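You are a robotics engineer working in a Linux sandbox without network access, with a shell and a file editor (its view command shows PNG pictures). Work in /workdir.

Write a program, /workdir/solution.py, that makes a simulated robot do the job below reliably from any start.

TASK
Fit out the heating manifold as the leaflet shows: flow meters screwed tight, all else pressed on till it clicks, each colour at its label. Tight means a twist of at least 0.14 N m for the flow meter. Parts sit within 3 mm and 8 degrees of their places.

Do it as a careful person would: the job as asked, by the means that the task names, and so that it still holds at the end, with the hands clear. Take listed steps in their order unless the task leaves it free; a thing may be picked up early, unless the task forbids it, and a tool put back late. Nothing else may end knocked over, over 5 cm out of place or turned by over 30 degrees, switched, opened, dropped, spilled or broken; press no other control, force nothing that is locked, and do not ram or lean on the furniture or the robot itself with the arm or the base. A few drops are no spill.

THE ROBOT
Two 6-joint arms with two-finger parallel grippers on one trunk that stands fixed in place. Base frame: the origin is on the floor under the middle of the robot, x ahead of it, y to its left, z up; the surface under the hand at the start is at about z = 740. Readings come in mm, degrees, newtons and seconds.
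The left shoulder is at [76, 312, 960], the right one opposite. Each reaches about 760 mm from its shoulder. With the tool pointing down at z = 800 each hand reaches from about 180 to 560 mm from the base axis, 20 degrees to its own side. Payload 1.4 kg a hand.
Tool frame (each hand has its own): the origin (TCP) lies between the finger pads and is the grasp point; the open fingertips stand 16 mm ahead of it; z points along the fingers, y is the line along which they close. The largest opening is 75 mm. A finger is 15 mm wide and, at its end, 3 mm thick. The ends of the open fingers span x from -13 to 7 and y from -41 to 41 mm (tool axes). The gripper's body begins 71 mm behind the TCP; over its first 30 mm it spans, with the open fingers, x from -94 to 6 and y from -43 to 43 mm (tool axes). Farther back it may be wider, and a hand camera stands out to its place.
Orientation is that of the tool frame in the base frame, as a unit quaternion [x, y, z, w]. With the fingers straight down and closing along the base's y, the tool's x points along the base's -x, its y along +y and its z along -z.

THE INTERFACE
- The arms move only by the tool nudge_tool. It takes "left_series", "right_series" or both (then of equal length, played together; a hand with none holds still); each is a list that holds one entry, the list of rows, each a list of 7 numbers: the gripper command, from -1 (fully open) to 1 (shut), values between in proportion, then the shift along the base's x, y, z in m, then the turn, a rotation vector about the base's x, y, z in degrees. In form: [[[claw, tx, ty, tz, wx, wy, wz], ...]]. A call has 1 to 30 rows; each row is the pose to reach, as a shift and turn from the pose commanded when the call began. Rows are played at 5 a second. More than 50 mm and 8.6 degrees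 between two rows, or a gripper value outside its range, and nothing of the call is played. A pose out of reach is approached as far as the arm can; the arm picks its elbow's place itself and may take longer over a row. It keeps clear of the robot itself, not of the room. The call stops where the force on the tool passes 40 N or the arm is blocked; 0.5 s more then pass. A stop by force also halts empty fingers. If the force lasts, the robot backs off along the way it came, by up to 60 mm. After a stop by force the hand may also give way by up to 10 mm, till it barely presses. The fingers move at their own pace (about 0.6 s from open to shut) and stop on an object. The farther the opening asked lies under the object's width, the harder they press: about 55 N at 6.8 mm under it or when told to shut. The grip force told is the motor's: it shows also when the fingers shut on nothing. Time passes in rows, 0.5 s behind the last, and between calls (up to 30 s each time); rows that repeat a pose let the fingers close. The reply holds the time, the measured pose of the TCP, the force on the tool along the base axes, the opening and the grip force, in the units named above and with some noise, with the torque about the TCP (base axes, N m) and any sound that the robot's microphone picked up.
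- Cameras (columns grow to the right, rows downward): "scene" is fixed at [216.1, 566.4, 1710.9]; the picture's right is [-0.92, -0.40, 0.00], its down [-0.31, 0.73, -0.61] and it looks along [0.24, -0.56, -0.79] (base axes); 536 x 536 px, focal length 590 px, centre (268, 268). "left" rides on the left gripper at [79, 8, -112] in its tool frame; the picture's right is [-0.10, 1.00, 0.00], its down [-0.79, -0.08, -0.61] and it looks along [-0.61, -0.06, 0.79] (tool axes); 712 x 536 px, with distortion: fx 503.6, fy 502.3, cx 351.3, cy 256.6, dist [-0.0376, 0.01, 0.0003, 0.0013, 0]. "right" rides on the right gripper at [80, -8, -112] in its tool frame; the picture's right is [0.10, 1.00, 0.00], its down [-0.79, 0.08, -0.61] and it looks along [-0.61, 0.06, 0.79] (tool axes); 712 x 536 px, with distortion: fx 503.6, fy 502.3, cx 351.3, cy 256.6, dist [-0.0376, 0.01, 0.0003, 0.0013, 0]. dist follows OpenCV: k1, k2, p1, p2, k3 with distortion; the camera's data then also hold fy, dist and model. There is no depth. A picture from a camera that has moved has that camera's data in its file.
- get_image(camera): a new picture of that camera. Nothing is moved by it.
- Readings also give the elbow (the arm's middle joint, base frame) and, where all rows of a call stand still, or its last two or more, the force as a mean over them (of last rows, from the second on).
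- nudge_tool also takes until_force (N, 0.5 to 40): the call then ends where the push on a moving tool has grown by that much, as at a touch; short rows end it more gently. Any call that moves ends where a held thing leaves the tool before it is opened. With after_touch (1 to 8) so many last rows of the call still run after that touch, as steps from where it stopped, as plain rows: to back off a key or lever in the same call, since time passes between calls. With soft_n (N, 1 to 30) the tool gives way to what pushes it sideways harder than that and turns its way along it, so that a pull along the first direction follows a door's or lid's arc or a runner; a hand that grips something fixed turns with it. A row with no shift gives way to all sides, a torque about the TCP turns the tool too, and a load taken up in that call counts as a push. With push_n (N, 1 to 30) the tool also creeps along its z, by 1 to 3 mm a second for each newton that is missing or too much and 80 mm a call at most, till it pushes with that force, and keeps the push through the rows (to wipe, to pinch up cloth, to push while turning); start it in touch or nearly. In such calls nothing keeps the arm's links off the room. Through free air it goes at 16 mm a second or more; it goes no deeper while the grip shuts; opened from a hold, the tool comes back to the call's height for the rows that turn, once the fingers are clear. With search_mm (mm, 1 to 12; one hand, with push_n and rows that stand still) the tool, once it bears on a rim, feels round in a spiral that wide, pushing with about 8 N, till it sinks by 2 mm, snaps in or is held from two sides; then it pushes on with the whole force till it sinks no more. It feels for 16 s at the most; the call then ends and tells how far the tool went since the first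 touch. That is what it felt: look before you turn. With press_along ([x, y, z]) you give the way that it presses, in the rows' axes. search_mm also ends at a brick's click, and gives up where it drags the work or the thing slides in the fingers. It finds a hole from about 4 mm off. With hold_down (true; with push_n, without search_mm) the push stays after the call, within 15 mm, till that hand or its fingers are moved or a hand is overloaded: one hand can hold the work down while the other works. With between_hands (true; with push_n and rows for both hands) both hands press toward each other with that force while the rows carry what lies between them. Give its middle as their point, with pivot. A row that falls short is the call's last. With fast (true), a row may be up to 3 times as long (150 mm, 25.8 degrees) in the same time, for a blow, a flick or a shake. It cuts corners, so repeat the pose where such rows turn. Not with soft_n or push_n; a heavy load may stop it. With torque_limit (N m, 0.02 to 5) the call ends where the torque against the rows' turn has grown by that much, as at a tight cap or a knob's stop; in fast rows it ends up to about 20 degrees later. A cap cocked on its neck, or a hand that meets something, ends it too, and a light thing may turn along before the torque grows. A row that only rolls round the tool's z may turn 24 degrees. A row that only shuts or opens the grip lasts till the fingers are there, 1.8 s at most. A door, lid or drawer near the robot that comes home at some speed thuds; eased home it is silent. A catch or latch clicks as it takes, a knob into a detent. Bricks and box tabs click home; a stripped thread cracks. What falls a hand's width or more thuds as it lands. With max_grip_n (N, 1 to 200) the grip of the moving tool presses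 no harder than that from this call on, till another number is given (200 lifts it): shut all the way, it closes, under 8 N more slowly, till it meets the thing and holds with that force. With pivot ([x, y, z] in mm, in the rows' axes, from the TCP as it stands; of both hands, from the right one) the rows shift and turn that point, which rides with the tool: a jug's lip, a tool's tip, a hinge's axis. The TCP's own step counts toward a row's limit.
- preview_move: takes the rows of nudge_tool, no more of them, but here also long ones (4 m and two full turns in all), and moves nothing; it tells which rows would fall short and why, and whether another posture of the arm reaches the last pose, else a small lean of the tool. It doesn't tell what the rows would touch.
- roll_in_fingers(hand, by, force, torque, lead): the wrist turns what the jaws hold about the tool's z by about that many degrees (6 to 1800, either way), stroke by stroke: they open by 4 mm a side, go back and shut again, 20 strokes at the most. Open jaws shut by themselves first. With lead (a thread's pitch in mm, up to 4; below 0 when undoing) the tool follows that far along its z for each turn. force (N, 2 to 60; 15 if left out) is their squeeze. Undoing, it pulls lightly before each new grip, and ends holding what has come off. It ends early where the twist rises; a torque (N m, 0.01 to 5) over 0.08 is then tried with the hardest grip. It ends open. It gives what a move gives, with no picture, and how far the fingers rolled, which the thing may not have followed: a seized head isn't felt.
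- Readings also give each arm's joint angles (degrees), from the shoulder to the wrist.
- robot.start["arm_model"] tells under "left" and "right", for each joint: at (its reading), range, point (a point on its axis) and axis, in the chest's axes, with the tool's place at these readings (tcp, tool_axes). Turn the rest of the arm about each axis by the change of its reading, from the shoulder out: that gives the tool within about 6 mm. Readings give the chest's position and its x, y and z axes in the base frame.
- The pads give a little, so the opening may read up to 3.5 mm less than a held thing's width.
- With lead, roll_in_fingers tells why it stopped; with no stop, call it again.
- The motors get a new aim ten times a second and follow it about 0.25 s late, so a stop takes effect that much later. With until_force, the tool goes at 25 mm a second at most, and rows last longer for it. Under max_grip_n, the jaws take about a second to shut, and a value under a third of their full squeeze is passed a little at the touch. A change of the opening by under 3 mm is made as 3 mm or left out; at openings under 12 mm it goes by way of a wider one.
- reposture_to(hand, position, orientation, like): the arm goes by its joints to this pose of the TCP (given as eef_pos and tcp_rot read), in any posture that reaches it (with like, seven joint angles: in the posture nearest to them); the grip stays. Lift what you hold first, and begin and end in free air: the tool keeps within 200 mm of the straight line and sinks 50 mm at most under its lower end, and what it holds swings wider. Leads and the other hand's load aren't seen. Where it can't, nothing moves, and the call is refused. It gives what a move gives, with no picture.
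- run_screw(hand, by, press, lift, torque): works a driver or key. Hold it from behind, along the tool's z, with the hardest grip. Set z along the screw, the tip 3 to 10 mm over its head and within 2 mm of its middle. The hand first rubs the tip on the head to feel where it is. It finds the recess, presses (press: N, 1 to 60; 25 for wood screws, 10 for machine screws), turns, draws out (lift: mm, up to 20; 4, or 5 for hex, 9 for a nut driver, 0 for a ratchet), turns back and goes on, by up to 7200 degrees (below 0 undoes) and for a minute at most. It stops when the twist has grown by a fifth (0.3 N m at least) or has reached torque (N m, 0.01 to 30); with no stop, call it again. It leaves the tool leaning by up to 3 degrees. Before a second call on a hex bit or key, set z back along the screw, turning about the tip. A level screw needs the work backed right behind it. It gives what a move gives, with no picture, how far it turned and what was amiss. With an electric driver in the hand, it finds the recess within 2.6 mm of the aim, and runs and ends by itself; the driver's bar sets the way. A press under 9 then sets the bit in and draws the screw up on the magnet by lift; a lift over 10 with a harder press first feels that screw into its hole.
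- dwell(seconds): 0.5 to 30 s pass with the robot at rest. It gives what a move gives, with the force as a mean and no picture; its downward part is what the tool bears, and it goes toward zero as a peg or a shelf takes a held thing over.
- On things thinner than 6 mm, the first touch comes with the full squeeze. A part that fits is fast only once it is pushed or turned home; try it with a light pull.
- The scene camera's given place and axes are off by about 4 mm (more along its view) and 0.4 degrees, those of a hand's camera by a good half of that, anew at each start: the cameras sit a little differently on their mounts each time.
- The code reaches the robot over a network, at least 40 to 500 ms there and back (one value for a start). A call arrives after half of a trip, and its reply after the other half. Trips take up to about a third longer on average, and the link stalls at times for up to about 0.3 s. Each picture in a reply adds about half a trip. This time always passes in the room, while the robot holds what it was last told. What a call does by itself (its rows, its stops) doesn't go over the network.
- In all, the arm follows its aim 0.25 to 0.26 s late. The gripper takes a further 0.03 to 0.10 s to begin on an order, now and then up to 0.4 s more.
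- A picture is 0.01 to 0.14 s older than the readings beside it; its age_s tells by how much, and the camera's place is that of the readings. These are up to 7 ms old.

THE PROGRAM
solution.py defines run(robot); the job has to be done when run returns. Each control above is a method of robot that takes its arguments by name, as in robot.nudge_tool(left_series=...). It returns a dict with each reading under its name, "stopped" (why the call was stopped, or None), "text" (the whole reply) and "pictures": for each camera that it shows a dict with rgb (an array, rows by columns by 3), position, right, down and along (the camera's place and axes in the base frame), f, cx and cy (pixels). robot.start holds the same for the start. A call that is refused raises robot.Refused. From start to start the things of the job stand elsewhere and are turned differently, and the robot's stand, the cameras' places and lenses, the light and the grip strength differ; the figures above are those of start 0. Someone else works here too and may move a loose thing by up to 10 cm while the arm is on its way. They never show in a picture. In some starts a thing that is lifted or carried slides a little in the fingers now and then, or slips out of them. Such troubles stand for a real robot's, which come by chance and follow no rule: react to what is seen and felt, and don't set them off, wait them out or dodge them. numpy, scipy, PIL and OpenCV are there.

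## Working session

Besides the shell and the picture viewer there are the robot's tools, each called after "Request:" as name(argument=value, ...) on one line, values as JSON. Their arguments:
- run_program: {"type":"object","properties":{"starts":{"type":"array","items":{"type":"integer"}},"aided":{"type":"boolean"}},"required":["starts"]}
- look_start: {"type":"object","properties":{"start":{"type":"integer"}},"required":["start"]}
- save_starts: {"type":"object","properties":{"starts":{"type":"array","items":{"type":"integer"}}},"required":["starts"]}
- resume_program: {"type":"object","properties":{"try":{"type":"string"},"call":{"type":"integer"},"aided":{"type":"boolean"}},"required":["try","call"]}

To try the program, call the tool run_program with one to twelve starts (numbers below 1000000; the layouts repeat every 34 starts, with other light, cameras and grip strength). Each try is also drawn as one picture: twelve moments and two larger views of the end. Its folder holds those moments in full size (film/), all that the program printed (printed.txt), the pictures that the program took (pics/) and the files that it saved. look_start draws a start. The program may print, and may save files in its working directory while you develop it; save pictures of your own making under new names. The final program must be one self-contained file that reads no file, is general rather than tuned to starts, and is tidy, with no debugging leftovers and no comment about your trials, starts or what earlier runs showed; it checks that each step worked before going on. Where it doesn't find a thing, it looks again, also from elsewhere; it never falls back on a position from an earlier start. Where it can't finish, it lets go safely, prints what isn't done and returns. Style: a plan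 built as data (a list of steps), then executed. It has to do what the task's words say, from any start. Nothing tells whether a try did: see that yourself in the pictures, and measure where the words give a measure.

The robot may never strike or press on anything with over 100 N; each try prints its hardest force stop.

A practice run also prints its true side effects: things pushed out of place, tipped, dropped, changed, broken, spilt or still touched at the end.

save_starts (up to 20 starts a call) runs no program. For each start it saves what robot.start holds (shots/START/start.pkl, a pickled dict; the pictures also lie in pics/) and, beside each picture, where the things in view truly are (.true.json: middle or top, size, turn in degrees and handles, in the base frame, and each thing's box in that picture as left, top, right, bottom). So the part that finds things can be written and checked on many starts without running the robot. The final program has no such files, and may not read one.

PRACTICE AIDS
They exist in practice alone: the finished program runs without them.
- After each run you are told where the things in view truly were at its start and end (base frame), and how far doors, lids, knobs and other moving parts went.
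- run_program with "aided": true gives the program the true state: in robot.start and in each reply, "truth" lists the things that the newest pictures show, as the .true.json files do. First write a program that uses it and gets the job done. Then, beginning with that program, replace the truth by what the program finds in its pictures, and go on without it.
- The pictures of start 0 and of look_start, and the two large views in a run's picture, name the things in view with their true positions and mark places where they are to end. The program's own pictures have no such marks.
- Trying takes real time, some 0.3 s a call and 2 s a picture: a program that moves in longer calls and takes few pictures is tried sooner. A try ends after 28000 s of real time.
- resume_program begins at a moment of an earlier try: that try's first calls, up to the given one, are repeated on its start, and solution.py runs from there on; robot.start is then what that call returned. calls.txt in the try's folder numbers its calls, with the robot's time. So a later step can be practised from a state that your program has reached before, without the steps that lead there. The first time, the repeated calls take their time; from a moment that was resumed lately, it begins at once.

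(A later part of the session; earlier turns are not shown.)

View /workdir/tmp/a.png

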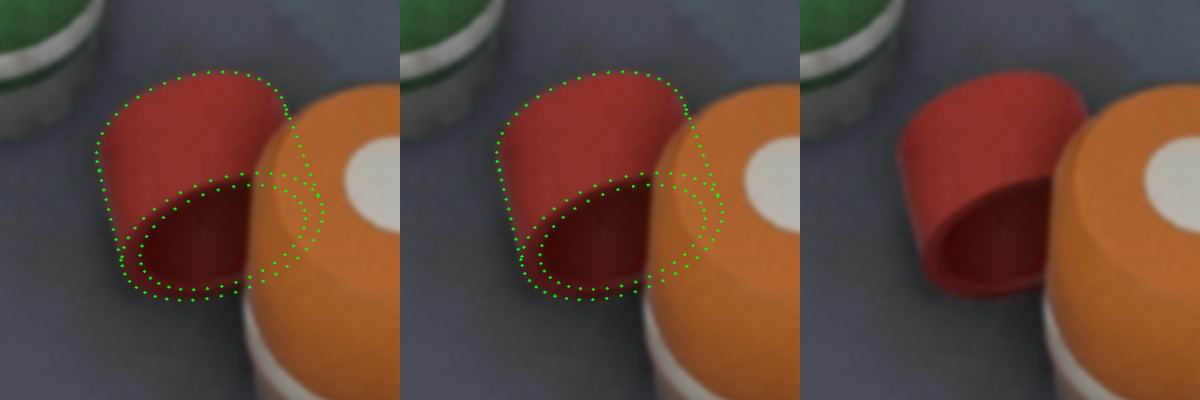

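```bash
cd /workdir && wc -l src/*.py && cat mk.sh && ls dev | tr '\n' ' ' && ls
```

```text
  182 src/a_geometry.py
   85 src/b_chain.py
  278 src/c_vision.py
  220 src/d_things.py
   75 src/e_calibration.py
  289 src/f_scene.py
  236 src/g_arm.py
  302 src/h_planning.py
  157 src/i_worker.py
  296 src/j_fitter.py
   67 src/k_plan.py
 2187 total
#!/bin/bash
cd /workdir
if [ $# -eq 0 ]; then cat src/*.py | grep -v '^ *say(' > solution.py; else cat src/*.py "${@/#/dev/}" > solution.py; fi
python -c "
import ast;ast.parse(open('solution.py').read())"; python -m pyflakes solution.py 2>/dev/null | grep -i undefined
blk.py common.py drops.py e1.py e2.py e3.py e4.py e40.py e41.py e5.py e6.py e7.py exp10.py exp11.py exp12.py exp13.py exp14.py exp15.py exp16.py exp2.py exp3.py exp4.py exp5.py exp6.py exp7.py exp8.py exp9.py fithandle.py fitparts.py full.py hooks.py log.sh pl.py plays.py portrait.py show.py skills0.py sub.py sum.py t1.py t10.py t11.py t12.py t13.py t14.py t15.py t16.py t17.py t18.py t19.py t2.py t20.py t21.py t22.py t23.py t24.py t25.py t26.py t27.py t28.py t29.py t3.py t30.py t31.py t32.py t33.py t34.py t35.py t36.py t37.py t4.py t5.py t6.py t7.py t8.py t9.py testcal.py testlock.py testplan.py testspot.py vi.py zm.py zoom.py anchor.py
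ba.py
build.sh
dev
dev.txt
errfit.py
errfit2.py
exp1.py
fitman.py
kin.py
layouts.py
mk.sh
montage.py
ortho.py
pics
runs
sfm.py
shots
solution.py
src
start0
tmp
```

```bash
cd /workdir && cat src/f_scene.py
```

```text
# --------------------------------------------------------------- the scene

def peaks(scores, places, least, apart, most):
    """The indices of the best places, no two of them close together."""
    found, scores = [], scores.copy()
    while len(found) < most and scores.max(initial=0) >= least:
        found.append(scores.argmax())
        scores[np.linalg.norm(places - places[found[-1]], axis=1) < apart] = 0
    return found


def in_rack(where):
    return stands(where) and where[2, 3] > TABLE + 3.5


@dataclass(eq=False)
class Part:
    kind: Kind
    colour: str
    pose: np.ndarray
    state: str = "loose"    # then "held", "seated" and "fast"
    clearness: float = 0.0  # how good the sighting was that placed it
    turned: float = 0.0     # how far it has been screwed in

    def __str__(self):
        return f"{self.colour} {self.kind.name}".strip()

    @property
    def solids(self):
        return placed(self.kind.shape.solids, self.pose)

    @property
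    def middle(self):
        return apply(self.pose, self.kind.height / 2 * UP)

    @property
    def tilt(self):
        """Which of its ways to rest it has."""
        return min((0, *self.kind.tilts), key=lambda tilt: abs(tilt - tilt_of(self.pose)))

    def gap(self, other):
        """The distance between two parts as seen from above."""
        return np.linalg.norm((self.middle - other.middle)[:2])


class Scene:
    """What is known of the manifold and of the parts."""

    KINDS = (METER, COLLAR, HEAD, GAUGE, HANDLE, VENT)
    PLACES = grid(np.arange(-340, 340, 3.5), np.arange(-580, 600, 3.5), 0)

    def __init__(self):
        self.parts = []
        self.votes = [dict.fromkeys(ROOM_COLOURS, 0.0) for _ in CIRCUITS]
        self.rooms = None
        self.rack = np.zeros((0, FACES, 4))
        self.manifold = manifold_shape([ROOM_COLOURS] * len(CIRCUITS))

    def solids(self, *but):
        return np.vstack([self.manifold.solids] + [
            p.solids for p in self.parts if p not in but and p.state != "held"])

    def obstacles(self, *but):
        """The things, the rack, and the strip where the leaflet leans back."""
        beside = [p.pose[1, 3] for p in self.parts if p.pose[0, 3] + p.kind.radius > 180]
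        ends = (max([-270] + [y + 55 for y in beside if y < 0]),
                min([350] + [y - 55 for y in beside if y > 150]))
        leaflet = solid([(x, y, z) for y in ends for x, z in (
            (195, TABLE), (345, TABLE + 260), (420, TABLE))])
        return np.vstack([self.solids(*but), self.rack, [leaflet]])

    def outline_rack(self):
        """Takes the rack to reach a little beyond the parts that stand in it."""
        holes = [p.pose[:2, 3] for p in self.parts if in_rack(p.pose)]
        if holes:
            middle, size, yaw = cv2.minAreaRect(np.float32(holes))
            x, y = np.array(size) / 2 + 27
            self.rack = placed([block((-x, x), (-y, y), (TABLE, RACK_TOP - 3))],
                               upright((*middle, 0), yaw))

    def loose(self, kind, colour=""):
        return [p for p in self.parts
                if (p.kind, p.colour, p.state) == (kind, colour, "loose")]

    def find_manifold(self, view, doubt):
        """The manifold as the view shows it, or None."""
        lever = FLOW_TOP * UP - view.eye
        sway = doubt[:3] + np.radians(np.cross(doubt[3:].T, lever)).T
        reach = min(2.5 * np.linalg.norm(sway, 2), 140)
        guesses = [np.eye(4)]
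        if reach > 14:
            span = np.arange(-reach, reach, 5)
            places = grid(span, span, (-20, 0, 20))
            for yaw in (-6, 0, 6):
                scores = view.colour_scores(self.manifold, spin(2, yaw), places)
                guesses += [upright(places[i], yaw) for i in
                            peaks(scores.sum(0), places, 1.5, 30, 3)]
        others = self.solids()[len(self.manifold.solids):]
        best, most = None, 0
        for guess in guesses:
            fit = Fit(guess, 1.0)
            for sweep in (20, 13) if reach > 6 else (8,):
                if fit.support > 0.3:
                    fit = view.fit(self.manifold, fit.pose, 1.5 * doubt, others,
                                   sweep, view.eye)
            worth = fit.support**4 * fit.count
            if fit.support > 0.5 and fit.count > 30 and worth > most and (
                    reach <= 14 or self.labels_agree(view, fit, others)):
                best, most = fit, worth
        return best

    def labels_agree(self, view, fit, others):
        """Whether the labels in view rule out that the fit is a circuit off."""
        shown = view.shown_colours(self.manifold, fit.pose, others)
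        labels = {index: share for index, (share, name) in shown.items()
                  if name != "brass"}
        telling = [i for i in labels if len(self.manifold.marks[i][0]) == 1]
        return (fit.support > 0.6 and len(labels) > 1 and len(telling) > 0
                and min(labels.values()) > 0.35)

    def read_labels(self, view, where):
        """Counts the room labels' colours; settles them once all are clear."""
        for votes, corners in zip(self.votes, ROOM_LABELS):
            spots = apply(where, label_spots(corners))
            spots = spots[view.sees(spots, placed(self.solids(), where))]
            if len(spots) > 6 and unit(view.eye - spots[0])[0] < -0.3:
                for name in votes:
                    votes[name] += view.share([name], spots)
        table = np.array([list(votes.values()) for votes in self.votes])
        rows, columns = linear_sum_assignment(-table)
        if np.sort(table[rows, columns])[1] > 0.5:
            self.rooms = [ROOM_COLOURS[c] for c in columns]
            self.manifold = manifold_shape([(name,) for name in self.rooms])

    @staticmethod
    def best_fit(view, kind, guess, others):
        """Fits the kind's outline near the guess.  The part may be turned, the other
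        way up, or propped on something, if that suits the picture clearly better."""
        def attempt(where, propped=False):
            turns = 0, 12 * propped, 10 * (lies(where) or kind is HANDLE)
            free = freedom((4, 4, 6 if propped else 1.5), turns, spin(2, heading(where)))
            return view.fit(kind.shape, where, free, others, 10, apply(where, middle))

        middle = kind.height / 2 * UP
        fit = attempt(guess)
        rivals = []
        if lies(guess) and fit.support > 0.3:
            centre = apply(fit.pose, middle)
            rivals = [attempt(fit.pose, True)] + [
                attempt(upright(centre, yaw) @ shifted(fit.pose, -centre))
                for yaw in (-20, 20) if kind.height < 30]
        if kind in (COLLAR, HANDLE) and fit.support > 0.3:
            rivals.append(attempt(fit.pose @ pose(2 * middle, spin(1, 180))))
        return max([fit, *rivals], key=lambda f: f.support + 0.04 * ((f is fit) + stands(f.pose)))

    def examine(self, view, kind, guess, others, known=False):
        """The part of that kind near the guess, if the view shows one.
        Of a known part only the main colour has to show, and less clearly."""
        level = RACK_TOP if in_rack(guess) else TABLE
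        others = np.vstack([others, [[(0, 0, 1, 0.5 - level)] * FACES]])
        fit = self.best_fit(view, kind, guess, others)
        shown = view.shown_colours(kind.shape, fit.pose, others)
        whole = (view.trace(kind.shape, fit.pose)[0][:, 2] >= level - 0.5).sum()
        shares = [shown[i][0] for i in shown if i and not known]
        least = (0.6, 0.85, 0.4) if known else (1, 1, 0.55)
        if (0 not in shown or shown[0][0] < least[0] * kind.showing
                or fit.support < least[1] * kind.support or fit.count < least[2] * whole
                or min(shares, default=1) < 0.5
                or (not known and len(shown) < len(kind.shape.marks))):
            return None
        where = self.read_dial(view, fit.pose) if kind is GAUGE and stands(guess) else fit.pose
        far = np.linalg.norm(where[:3, 3] - view.eye)
        return Part(kind, shown[0][1] if kind.colours else "", where,
                    clearness=fit.support * fit.count / whole * 300 / far)

    def recognise(self, view, part):
        """A known part as the view shows it, or None.  One that has dropped
        onto the rack may stand beside its hole, not in it."""
        for high in sorted({0, part.kind.spigot * in_rack(part.pose)}):
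            seen = self.examine(view, part.kind, raised(part.pose, high), self.solids(part), True)
            if seen and seen.colour == part.colour:
                return seen
        return None

    @staticmethod
    def read_dial(view, where):
        """A thermometer's pose, turned so that its scale reads from the -x side."""
        def brightness(angles, radii):
            spots = [spin(2, a) @ (r, 0, 25) for a in angles for r in radii]
            return view.sample(view.tones[2], view.project(apply(where, spots))).mean()

        def contrast(turn):
            ticks, needle = turn + np.linspace(-120, 120, 9), np.array([turn + 60])
            return (brightness(ticks + 15, (14, 15)) - brightness(ticks, (14, 15))
                    + brightness(needle + (-25, 25), (6, 8, 10)) - brightness(needle, (6, 8, 10)))

        return where @ upright((0, 0, 0), max(range(0, 360, 2), key=contrast))

    def candidates(self, view, kind, tilt, places, others):
        """The poses, resting on the places, at which the kind's colours show best."""
        rest = kind.resting(tilt)
        names, points = (kind.shape.flanks if tilt else kind.shape.marks)[0]
        patch = np.vstack([ring(share * kind.radius, apply(rest, points[0, 2] * UP)[2], 7)
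                           for share in (0.4, 0.9)])
        places = places[view.share(names, places[:, None] + patch) > 0.1]
        if not len(places):
            return []
        rests = [upright((0, 0, 0), yaw) @ rest for yaw in
                 (range(0, 360, 15) if lies(rest) else range(0, 180, 12) if kind is HANDLE else [0])]
        scores = np.hstack([view.colour_scores(kind.shape, m[:3, :3], places + m[:3, 3])
                            for m in rests])
        scores[0] += max(0.5 - kind.showing, 0)
        scores = scores.min(0) if tilt == 0 else np.minimum(
            scores[0], np.sort(scores, 0)[-2:].mean(0)) + 0.1 * scores.mean(0)
        ends = np.vstack([np.c_[places + m[:3, 3], places + apply(m, kind.height * UP)]
                          for m in rests])
        likely = scores > 0.55
        scores[likely] *= view.sees(ends[likely, 3:], others)
        best = (peaks(scores, ends, 0.7, 9, 150) if lies(rest) else
                peaks(scores, ends[:, :3], 0.55, 0.8 * kind.radius, 14))
        return [shifted(rests[i // len(places)], places[i % len(places)]) for i in best]

    @staticmethod
    def footings(kind, places, fallen):
        """The tilts that parts of the kind are sought with, each with its places.
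        Fallen ones are not sought under the manifold or the leaflet."""
        x, y, _ = places.T
        left = y > RACK_SIDE
        table, rack = places + TABLE * UP, places + RACK_TOP * UP
        footings = [(0, np.where(left[:, None] & (kind.spigot > 0), rack - kind.spigot * UP, table))]
        if fallen:
            bare = ~((x > -68) & (y > -150) & (y < 250) | (x > 170) & (y > -270) & (y < 350))
            footings += [(tilt, level) for tilt in kind.tilts
                         for level in (table[bare], rack[bare & left])]
            footings += [(tilt, table[bare & left]) for tilt in kind.props]
        return footings

    def sightings(self, view, sought):
        """The parts that the view shows standing on the table or in the rack,
        and the fallen ones of the kind that is sought."""
        others = self.solids(*[p for p in self.parts if p.state == "loose"])
        near = self.PLACES + (TABLE + 25) * UP
        near = self.PLACES[(np.linalg.norm(near - view.eye, axis=1) < 560)
                           & view.frames(near)]
        found = [self.examine(view, kind, guess, others) for kind in self.KINDS
                 for tilt, places in self.footings(kind, near, kind is sought) if len(places)
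                 for guess in self.candidates(view, kind, tilt, places, others)]
        kept = []
        for part in sorted(filter(None, found), key=lambda p: -p.clearness):
            if all(part.gap(other) > 24 for other in kept):
                kept.append(part)
        return kept

    def take_stock(self, view, sought):
        """Brings the list of loose parts up to date with the view."""
        unseen = [p for p in self.parts if p.state == "loose"]
        for new in self.sightings(view, sought):
            near = [p for p in self.parts if p.state == "loose"
                    and p.gap(new) < 24]
            same = [p for p in near if str(p) == str(new)]
            if same and (new.clearness > 0.8 * same[0].clearness
                         or same[0].gap(new) > 6):
                same[0].pose, same[0].clearness = new.pose, new.clearness
            elif all(p.clearness < new.clearness for p in near) and not same:
                self.parts = [p for p in self.parts if p not in near] + [new]
            unseen = [p for p in unseen if p not in same]
        gone = [p for p in unseen if self.is_gone(view, p)]
        self.parts = [p for p in self.parts if p not in gone]

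    def fitted_state(self, view, manifold, part):
        """Whether a fitted part is "fast", only "seated" or "gone", if the view tells."""
        kind, home = part.kind, manifold @ part.pose
        fit = view.fit(kind.shape, home, freedom((0.5, 0.5, 3), (4, 4, 5 * (kind is HANDLE))),
                       placed(self.solids(part), manifold), 13)
        if fit.count < 0.6 * len(view.trace(kind.shape, fit.pose)[0]):
            return None
        if fit.support < 0.85 * kind.support:
            return "gone" if fit.support < 0.5 * kind.support else None
        off = step_between(home, fit.pose)
        return "fast" if off[2] < 1.8 and np.linalg.norm(off[3:5]) < 3.8 else "seated"

    def is_gone(self, view, part):
        """Whether the part's place is in plain view, and its colour is not."""
        names, (points,) = part.kind.shape.spots(
            part.pose[:3, :3], part.pose[None, :3, 3], view.eye)[0]
        return (view.sees(points, self.solids(part)).all()
                and view.share([part.colour] if part.colour else names, points) < 0.25)
```

```bash
cd /workdir && cat src/i_worker.py src/j_fitter.py src/k_plan.py
```

```text
# ------------------------------------------------------------------ looking

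class Lookout:
    """Both arms, with what they know of the scene and their ways to learn more."""

    # Views of the manifold: target x and y, swing off the bearing, lean, range.
    CALIBRATION_VIEWS = [(0, 70, 10, 22, 320), (0, 60, 45, 12, 290), (0, 100, -35, 15, 280),
                         (-10, 0, 0, 8, 300), (20, -40, 20, 38, 260), (0, 150, 40, 32, 260),
                         (-30, 20, -25, 36, 240)]
    # Views of the table: target x and y, swing off the bearing.
    TABLE_VIEWS = {"left": [(-170, 360, 0), (-80, 380, 0), (20, 370, 0)],
                   "right": [(-230, -170, 0), (-220, -330, 0), (-120, -370, 0),
                             (-20, -340, 0), (110, -330, 0), (200, -250, 0), (110, -200, 35)]}
    PATIENCE = 110

    def __init__(self, robot):
        self.scene = Scene()
        self.arms = self.left, self.right = Arm(robot, "left"), Arm(robot, "right")
        self.out = set(self.arms)       # the arms that are not parked
        self.patience = self.PATIENCE   # how many more views a search may take

    def park(self, arm):
        if arm in self.out:
            arm.anchor()
            arm.follow(route(arm, arm.tool_at(Arm.PARKED), self.scene.obstacles()))
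            self.out.remove(arm)

    def travel(self, arm, tool):
        for other in self.arms:
            if other is not arm:
                self.park(other)
        self.out.add(arm)
        arm.anchor()
        arm.follow(route(arm, tool, self.scene.obstacles()))

    def look_at(self, arm, target, swing, lean, far):
        tool = viewpoint(arm, np.array(target, float), swing, lean, far,
                         self.scene.obstacles())
        if tool is not None:
            with suppress(Trouble):
                self.travel(arm, tool)
                return arm.look()
        return None

    def register(self, arm, view):
        """Learns from the manifold in the view, and tells where it seems to be."""
        doubt = arm.calibration.doubt(*arm.sight)
        fit = self.scene.find_manifold(view, doubt)
        if fit is None and len(arm.calibration.sights) > 4:
            fit = self.scene.find_manifold(view, 3 * doubt)
        if fit is None:
            return None
        camera = inverse(fit.pose) @ view.pose
        arm.calibration.learn(*arm.sight, camera, fit.information)
        view.move_to(arm.calibration.camera(*arm.sight)[0])
        return view.pose @ inverse(camera)

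    def calibrate(self, arm):
        hand = arm.chain.sense[0] * -1
        pending = [(x, hand * y + 30 * (hand < 0), hand * swing, lean, far)
                   for x, y, swing, lean, far in self.CALIBRATION_VIEWS] * 2
        for x, y, *view in pending:
            view = self.look_at(arm, (x, y, FLOW_TOP), *view)
            manifold = view and self.register(arm, view)
            if manifold is not None:
                self.scene.read_labels(view, manifold)
            if len(arm.calibration.sights) >= len(self.CALIBRATION_VIEWS):
                return
        if len(arm.calibration.sights) < 4:
            raise Trouble(f"the {arm.side} camera does not find the manifold")

    def scan(self, arm, x, y, swing, sought=None, far=340):
        view = self.look_at(arm, (x, y, TABLE + 20), swing, 14, far)
        if view:
            self.scene.take_stock(view, sought)

    def survey(self):
        """Finds the manifold, its labels' colours and the parts."""
        for arm in self.arms:
            arm.calibration.root[:3, 3] = apply(self.left.calibration.base, arm.chain.root)
            self.calibrate(arm)
            for view in self.TABLE_VIEWS[arm.side]:
                self.scan(arm, *view)
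        self.scene.outline_rack()
        if not self.scene.rooms:
            raise Trouble("the labels' colours cannot be made out")

    def find(self, kind, colour, wanted, around=None):
        """The loose parts of that sort; looks about while too few are known."""
        around = (0, 380 if kind.spigot else -260) if around is None else around[:2]
        targets = grid(range(-250, 200, 85), range(-460, 520, 120), 0)[:, :2]
        targets = sorted(targets, key=lambda target: np.linalg.norm(target - around))
        views = [(*around, 0), (*around, 45), (*around, -45)]
        views += [(*target, 35 * (n % 3 - 1)) for n, target in enumerate(targets)]
        for taken, (x, y, swing) in enumerate(views[:self.patience]):
            known = self.scene.loose(kind, colour)
            sure = sum(p.tilt == 0 or p.clearness > 0.5 for p in known)
            if sure >= wanted or sure and taken >= 14:
                break
            self.patience -= 1
            self.scan(self.nearer_arm(y), x, y, swing, kind)
            for part in self.scene.loose(kind, colour):
                if part not in known:
                    self.confirm(part)
        return sorted(self.scene.loose(kind, colour), key=lambda p: -p.clearness)[:wanted]

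    def nearer_arm(self, y):
        return self.left if y > 60 else self.right

    def confirm(self, part):
        """Looks at a newly found part from closer by, and forgets it if it is not seen again."""
        part.clearness = 0.01
        for swing in (-30, 30, 0):
            self.scan(self.nearer_arm(part.middle[1]), *part.middle[:2], swing, part.kind, 260)
            if part.clearness > 0.6 or part not in self.scene.parts:
                return
        if part.clearness < 0.25:
            self.scene.parts.remove(part)

    def review(self, parts):
        """Looks over the fitted parts, and notes which are no longer home."""
        states = {part: [] for part in parts}
        for swing, part in itertools.product((0, 30, -30), parts):
            if "fast" not in states[part]:
                arm = self.nearer_arm(part.middle[1])
                view = self.look_at(arm, part.middle, swing, 20, 250)
                manifold = view and self.register(arm, view)
                for other in parts if manifold is not None else ():
                    states[other].append(self.scene.fitted_state(view, manifold, other))
        say("REVIEW", [(str(p), [s for s in seen if s]) for p, seen in states.items() if "fast" not in seen or "seated" in seen or "gone" in seen], len(states[parts[0]]))
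        for part, seen in states.items():
            if "fast" not in seen and ("seated" in seen or seen.count("gone") > 1):
                part.state = "seated"
                if "seated" not in seen:
                    self.scene.parts.remove(part)

    def inspect(self, arm, view):
        """Finds how the held part sits in the fingers, where it may have slid."""
        kind, others = arm.held.kind, self.scene.solids()
        axes = spin(2, heading(arm.tool))
        turns = 2.5, 2.5, 3 * (kind is HANDLE or lies(arm.part_pose))
        free = freedom((2.5, 1.2, 1.5), turns, axes)
        middle = pose((0, 0, kind.height / 2))

        def attempt(x=0, z=0, tilt=0):
            centre = moved(arm.part_pose @ middle, np.r_[axes @ (x, 0, z), axes[:, 1] * tilt])
            return view.fit(kind.shape, centre @ inverse(middle), free, others, 10, centre[:3, 3])

        fit = attempt()
        if fit.support < kind.support:
            fit = max([fit] + [attempt(*slide) for slide in itertools.product(
                (-6, 0, 6), (-12, -6, 0, 6, 12), (-12, 0, 12))], key=lambda f: f.support)
        say("held", len(VIEWS) - 1, np.kron(np.eye(2), axes.T) @ step_between(arm.part_pose, fit.pose), fit.support, fit.count, "tilt", tilt_of(fit.pose), note(view, kind, fit))
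        if fit.support > 0.75 * kind.support:
            arm.in_hand = inverse(arm.tool) @ fit.pose


# ------------------------------------------------------------------ fitting

class Fitter(Lookout):
    """Carries out the steps of the plan."""

    FORCES = (25, 31, 37)   # for a part to click, tried in turn
    PITCH = 1.6             # of a flow meter's thread
    TIGHT = 0.27            # the leaflet's twist, and the wrist's friction on top
    # Where to try for a socket, ahead of and beside its seen place.
    PECKS = [(0, 0), (0, 0), (1.5, 0), (-1.5, 0), (3, 0), (-3, 0), (0, 1.3), (0, -1.3),
             (2, 1.3), (-2, -1.3), (2, -1.3), (-2, 1.3)]

    def __init__(self, robot):
        super().__init__(robot)
        self.carry = None       # the one that is under way
        self.stance = None      # the end of it that the hand is working at
        self.shunned = []       # the tool poses at which there was trouble
        self.missed = []        # where a close look did not show a part
        self.last_seen = None   # where the part in hand, or next to be, was last

    def carry_out(self, step, wanted):
        """Does one step; wanted parts of its sort should still be loose."""
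        self.shunned, self.missed, self.patience = [], [], self.PATIENCE
        self.last_seen = step.part and step.seat[:3, 3]
        for _ in range(8):
            try:
                self.recover()
                if step.part not in self.scene.parts:
                    self.mount(step, wanted)
                if step.part.state == "seated":
                    (self.tighten if step.fastening == "screw in" else self.press_again)(step)
                return
            except Trouble as trouble:
                print(f"Trying to {step}: {trouble}.")
                say("TROUBLE", step, trouble)
                if self.stance:
                    self.shunned.append(self.stance.tool)
                    self.stance = None
        raise Trouble(f"gave up trying to {step}")

    def recover(self):
        """Gets both hands empty and off the things."""
        for arm in self.arms:
            if arm.held and not arm.grips(arm.grip.width):
                self.scene.parts.remove(arm.held)
                self.last_seen, arm.held = arm.tool[:3, 3], None
                self.shunned, self.patience = [], self.PATIENCE
                arm.set_fingers(arm.grip.width + PICK_PLAY)
            if arm.held:
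                self.put_aside(arm)

    def mount(self, step, wanted):
        """Brings a part to the step's seat, by way of the table if need be."""
        for _ in range(8):
            if self.last_seen is not None and np.linalg.norm(self.last_seen - step.seat[:3, 3]) < 90:
                self.look_into(step)
            parts = self.find(step.kind, step.colour, wanted, self.last_seen)
            if not parts:
                raise Trouble("no such part is to be found")
            self.carry = carry = self.choose(parts, step.seat)
            say("CARRY", step, show(carry))
            arm = self.grasp(carry)
            arm.slide(self.stance.lifted(35), 8)
            self.inspect(arm, arm.look())
            self.stance = carry.place
            if carry.place.where is not step.seat:
                self.set_down(arm, carry.place.where)
                continue
            self.release(arm, self.insert(arm, step))
            step.part, carry.part.pose, self.stance = carry.part, step.seat, None
            return
        raise Trouble("no hand can bring the part to its place")

    def look_into(self, step):
        """Takes stock of a part that has been left loose in the step's socket."""
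        kind, arm = step.kind, self.nearer_arm(step.seat[1, 3])
        self.last_seen = step.seat[:3, 3] + (-140, 0, 0)
        view = self.look_at(arm, step.seat[:3, 3], 0, 14, 230)
        if view:
            self.register(arm, view)
            others = self.scene.solids(*self.scene.loose(kind, step.colour))
            seen = [self.scene.examine(view, kind, raised(step.seat, high), others, known=True)
                    for high in (0, kind.bite, kind.rim)]
            seen = [part for part in seen if part and part.colour == step.colour]
            self.scene.parts += sorted(seen, key=lambda part: part.clearness)[-1:]

    def choose(self, parts, seat):
        """The next carry: of the easiest of the parts, or of one in its way.
        Where there is no other way, the soft arm may graze something."""
        def planner(part, ignored=(), graze=0):
            obstacles = self.scene.obstacles(part, *ignored) + (0, 0, 0, graze)
            return Planner(self.arms, part, obstacles, self.shunned)

        parts = [p for p in parts if p.tilt == 0] or parts[:1]
        carry = next_carry([planner(part) for part in parts], seat)
        if carry is None or carry.worth < -32:
            loose = [p for p in self.scene.parts if p.state == "loose"]
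            wished = next_carry([planner(part, loose) for part in parts], seat,
                                carry.worth + 6 if carry else -np.inf)
            if wished:
                blocker = min((p for p in loose if p is not wished.part),
                              key=lambda p: wished.pick.room_beside(p))
                carry = planner(blocker).to_table(blocker.tilt, None, -np.inf) or carry
        for graze in (2, 4):
            carry = carry or next_carry([planner(part, (), graze) for part in parts], seat)
        if carry is None:
            self.confirm(parts[0])
            raise Trouble("no hand can get at the part")
        return carry

    def grasp(self, carry):
        """Takes hold of the part, looking again on the way in; tells with which arm.
        A part that was missed and then found in the same place may be hidden from here."""
        part, stance, hold = carry.part, carry.pick, carry.pick.hold
        arm = hold.arm
        arm.opening, arm.grip = min(hold.grip.width + PICK_PLAY, WIDEST), hold.grip
        self.stance, self.last_seen = stance, part.middle
        self.travel(arm, stance.before(60))
        for back in (25, 0):
            view = arm.look()
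            seen = self.scene.recognise(view, part)
            say("pick", len(VIEWS) - 1, part, seen and step_between(part.pose, seen.pose), seen and seen.clearness, note(view, part.kind, seen))
            if seen:
                turned = np.linalg.norm(step_between(part.pose, seen.pose)[3:])
                part.pose, part.clearness = seen.pose, max(part.clearness, seen.clearness)
                self.stance = stance = Stance(hold, part.pose, stance.turn, stance.obstacles)
                if turned > 20 or stance.worth == -np.inf:
                    raise Trouble("the part has to be taken in another way")
            elif back and all(np.linalg.norm(part.middle - spot) > 8 for spot in self.missed):
                self.missed.append(part.middle)
                self.scene.parts.remove(part)
                self.scene.take_stock(view, part.kind)
                self.stance = None
                raise Trouble("the part is not where it was")
            arm.slide(raised(stance.before(back), 4), 8)
        arm.close_in(hold.point, apply(stance.tool, hold.point), 1.5)
        say("at", step_between(arm.tool, stance.tool), ft(arm))
        if np.linalg.norm(apply(arm.tool, hold.point) - apply(stance.tool, hold.point)) < 7:
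            arm.set_fingers(0, max_grip_n=hold.grip.force)
        say("shut", step_between(arm.tool, stance.tool), ft(arm))
        if not arm.grips(hold.grip.width):
            arm.set_fingers(hold.grip.width + PICK_PLAY)
            arm.slide(stance.before(60))
            self.confirm(part)
            raise Trouble("the fingers do not get hold of the part")
        arm.held, part.state = part, "held"
        arm.in_hand = inverse(arm.tool) @ part.pose @ upright(
            (0, 0, 0), stance.turn - carry.place.turn)
        arm.in_hand[1, 3] = 0
        return arm

    def set_down(self, arm, where):
        """Puts the held part on the table."""
        self.travel(arm, arm.tool_for(raised(where, 20)))
        self.inspect(arm, arm.look())
        arm.slide(arm.tool_for(raised(where, 5)), 5)
        off = (arm.part_pose - where)[:3, 3] * (1, 1, 0)
        arm.lower(arm.in_hand[:3, 3], where[:3, 3] + off - 7 * UP)
        say("down", rel(arm, where), ft(arm))
        arm.held.state = "loose"
        self.release(arm, shifted(where, (arm.part_pose - where)[:3, 3] * (1, 1, 0)))

    def put_aside(self, arm):
        """Puts the held part on a free spot, upright if the hold allows it."""
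        kind, place, obstacles = arm.held.kind, self.carry.place, self.scene.obstacles()
        for tilt, spot in itertools.product((0, *kind.tilts), free_spots(obstacles)):
            stances = [Stance(place.hold, upright(spot, yaw) @ kind.resting(tilt),
                              place.turn, obstacles, 0) for yaw in range(0, 360, 15)]
            best = max(stances, key=lambda stance: stance.promise)
            if best.promise > -20 and best.worth > -22:
                return self.set_down(arm, best.where)
        raise Trouble("there is nowhere to put the part down")

    def sight(self, arm, seat):
        """Where the seat is, by a picture that also shows the held part."""
        view = arm.look()
        manifold = self.register(arm, view)
        if arm.held:
            self.inspect(arm, view)
        return seat if manifold is None else manifold @ seat

    def insert(self, arm, step):
        """Gets the held part into its socket, and presses it home if it clicks."""
        kind, part = step.kind, arm.held
        self.travel(arm, arm.tool_for(raised(step.seat, kind.rim + 30)))
        seat = self.sight(arm, step.seat)
        for peck in self.PECKS:
            arm.slide(arm.tool_for(raised(seat, kind.rim + 8)), 5)
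            seat = self.sight(arm, step.seat)
            foot = arm.in_hand[:3, 3]
            mouth = seat[:3, 3] + spin(2, heading(arm.tool)) @ (*peck, kind.rim)
            arm.settle(foot, mouth, 0.8)
            say("over", rel(arm, raised(seat, kind.rim)), ft(arm))
            arm.lower(foot, mouth - 12 * UP)
            depth = mouth[2] - arm.part_pose[2, 3]
            say("landed", rel(arm, raised(seat, kind.rim)), ft(arm))
            say("DEV", devlook(self, arm, step))
            if not arm.grips(arm.grip.width):
                raise Trouble("the part has left the fingers")
            if depth > kind.sink:
                if step.fastening == "screw in":
                    part.state = "seated"
                    return raised(seat, kind.bite)
                if self.press(arm, seat):
                    say("DEV", devlook(self, arm, step))
                    part.state = "fast"
                    return seat
        arm.slide(arm.tool_for(raised(seat, kind.rim + 30)), 5)
        raise Trouble("the part does not go home")

    def press(self, arm, seat):
        """Pushes harder and harder till the part clicks."""
        kind = arm.held.kind
        if kind.rim > 20:
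            arm.slide(arm.tool_for(raised(seat, kind.bite)), 4)
            say("slid", rel(arm, seat), ft(arm))
        if arm.part_pose[2, 3] - seat[2, 3] > kind.bite + 8:
            return False
        for force in self.FORCES:
            stopped = arm.push(arm.tool_for(seat), arm.in_hand[:3, 3], force)
            say("pushed", force, rel(arm, seat), ft(arm), stopped)
            if "snap" in arm.sounds or "click" in arm.sounds:
                return True
        return False

    def press_again(self, step):
        """Presses on a part that has come up from its seat."""
        planner = Planner(self.arms, step.part, self.scene.obstacles(step.part), self.shunned)
        self.carry = planner.carry(step.seat, step.seat, -np.inf)
        if self.carry is None:
            raise Trouble("no hand can get at the part")
        arm = self.grasp(self.carry)
        self.press(arm, self.sight(arm, step.seat))
        self.release(arm, step.seat)
        step.part.state = "fast"

    def release(self, arm, where):
        """Lets the held part go where it stands, and backs off."""
        part = arm.held
        arm.relax()
        arm.held, part.pose = None, where
        arm.set_fingers(arm.grip.width + PLACE_PLAY + 2)
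        arm.slide(backed(arm.tool, 55), 7)
        say("DEV", devlook(self, arm, None, part))

    def tighten(self, step):
        """Screws a flow meter in, stroke by stroke.  The fingers squeeze so
        lightly that they slip on it before its thread can strip."""
        part = step.part
        hold, yaws = best_turning(self.arms, step.seat, self.scene.obstacles(part))
        say("TURN", hold.arm.side, hold.lean, len(yaws), yaws[:1])
        if len(yaws) < 5:
            raise Trouble("no hand has room to turn the meter")
        arm, wide = hold.arm, hold.grip.width + 12
        arm.opening = wide
        self.travel(arm, backed(hold.tool(step.seat, yaws[0]), 50))
        seat = self.sight(arm, step.seat)

        def tool(yaw):
            return hold.tool(raised(seat, max(0, METER.bite - part.turned * self.PITCH / 360)), yaw)

        arm.slide(tool(yaws[0]), 8)
        while part.state != "fast" and part.turned < 2600:
            arm.close_in(hold.point, apply(tool(yaws[0]), hold.point), 2)
            arm.set_fingers(0, max_grip_n=17 + max(0, part.turned - 1200) / 100)
            arm.play([arm.aim] * 2)
            if not arm.grips(hold.grip.width):
                break
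            done = 0
            while part.state != "fast" and done < len(yaws) - 1:
                piece = yaws[done + 1:done + (30 if part.turned < 750 else 7)]
                path = [arm.links_for(tool(yaw)) for yaw in piece]
                twist = arm.twist(path, hold.point)
                done, part.turned = done + len(piece), part.turned + 6 * len(piece)
                say("turn", part.turned, twist, step_between(tool(piece[-1]), arm.tool), ft(arm))
                if twist > self.TIGHT:
                    part.state = "fast"
            arm.relax()
            arm.set_fingers(wide)
            if part.state != "fast":
                arm.follow([arm.links_for(tool(yaw)) for yaw in yaws[done - 1::-1]])
        arm.set_fingers(wide)
        arm.slide(backed(arm.tool, 55), 7)
        say("DEV", devlook(self, arm, step, part))
        if part.state != "fast":
            raise Trouble("the meter does not get tight")

    def withdraw(self):
        """Leaves both hands empty, open and clear of the work."""
        with suppress(Trouble, self.left.robot.Refused):
            self.recover()
        for arm in self.arms * 2:
            with suppress(Trouble, arm.robot.Refused):
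                self.park(arm)


# ---------------------------------------------------------------- the plan

@dataclass
class Step:
    """One part to be fitted."""
    kind: Kind
    colour: str
    seat: np.ndarray
    fastening: str
    place: str
    part: Part = None       # once one is in that place

    def __str__(self):
        name = f"{self.colour} {self.kind.name}".strip()
        return f"{self.fastening} the {name} at {self.place}"

    @property
    def done(self):
        return self.part is not None and self.part.state == "fast"


def make_plan(rooms):
    """The leaflet's steps in its order, for these colours of the room labels."""
    circuits = [(y, f"circuit {n}") for n, y in enumerate(CIRCUITS, 1)]
    bars = [(colour, *BARS[colour], f"the {name} bar")
            for colour, name in (("blue", "return"), ("red", "flow"))]
    return (
        [Step(METER, "", pose((FLOW_X, y, FLOW_TOP - 11.5)), "screw in", place)
         for y, place in circuits]
        + [Step(COLLAR, "", pose((FLOW_X, y, FLOW_TOP - 2.5)), "press on", place)
           for y, place in circuits]
        + [Step(HEAD, colour, pose((RETURN_X, y, RETURN_TOP - 13)), "press on", place)
           for colour, (y, place) in zip(rooms, circuits)]
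        + [Step(GAUGE, colour, pose((x, GAUGE_Y, top - 11.5)), "press on", place)
           for colour, x, top, place in bars]
        + [Step(HANDLE, colour, pose((x, STEM_Y, top - 9.3)), "press on", place)
           for colour, x, top, place in bars]
        + [Step(VENT, "", pose((x, VENT_Y, top - 11.5)), "press on", place)
           for _, x, top, place in bars])


def still_wanted(plan):
    """How many parts of each sort the plan still needs."""
    return Counter((step.kind, step.colour) for step in plan if not step.done)


def run(robot):
    fitter, plan = Fitter(robot), []
    try:
        fitter.survey()
        plan = make_plan(fitter.scene.rooms)
        for sort, count in still_wanted(plan).items():
            fitter.find(*sort, count)
        for _ in range(3):
            for step in plan:
                if not step.done:
                    fitter.carry_out(step, still_wanted(plan)[step.kind, step.colour])
            fitter.review([step.part for step in plan if step.fastening == "press on"])
            if not still_wanted(plan):
                break
    except (Trouble, robot.Refused) as trouble:
        print(f"Stopped: {trouble}.")
    fitter.withdraw()
    undone = [str(step) for step in plan if not step.done] if plan else ["the whole job"]
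    print(f"Not done: {'; '.join(undone)}." if undone else "The manifold is fitted out.")
```

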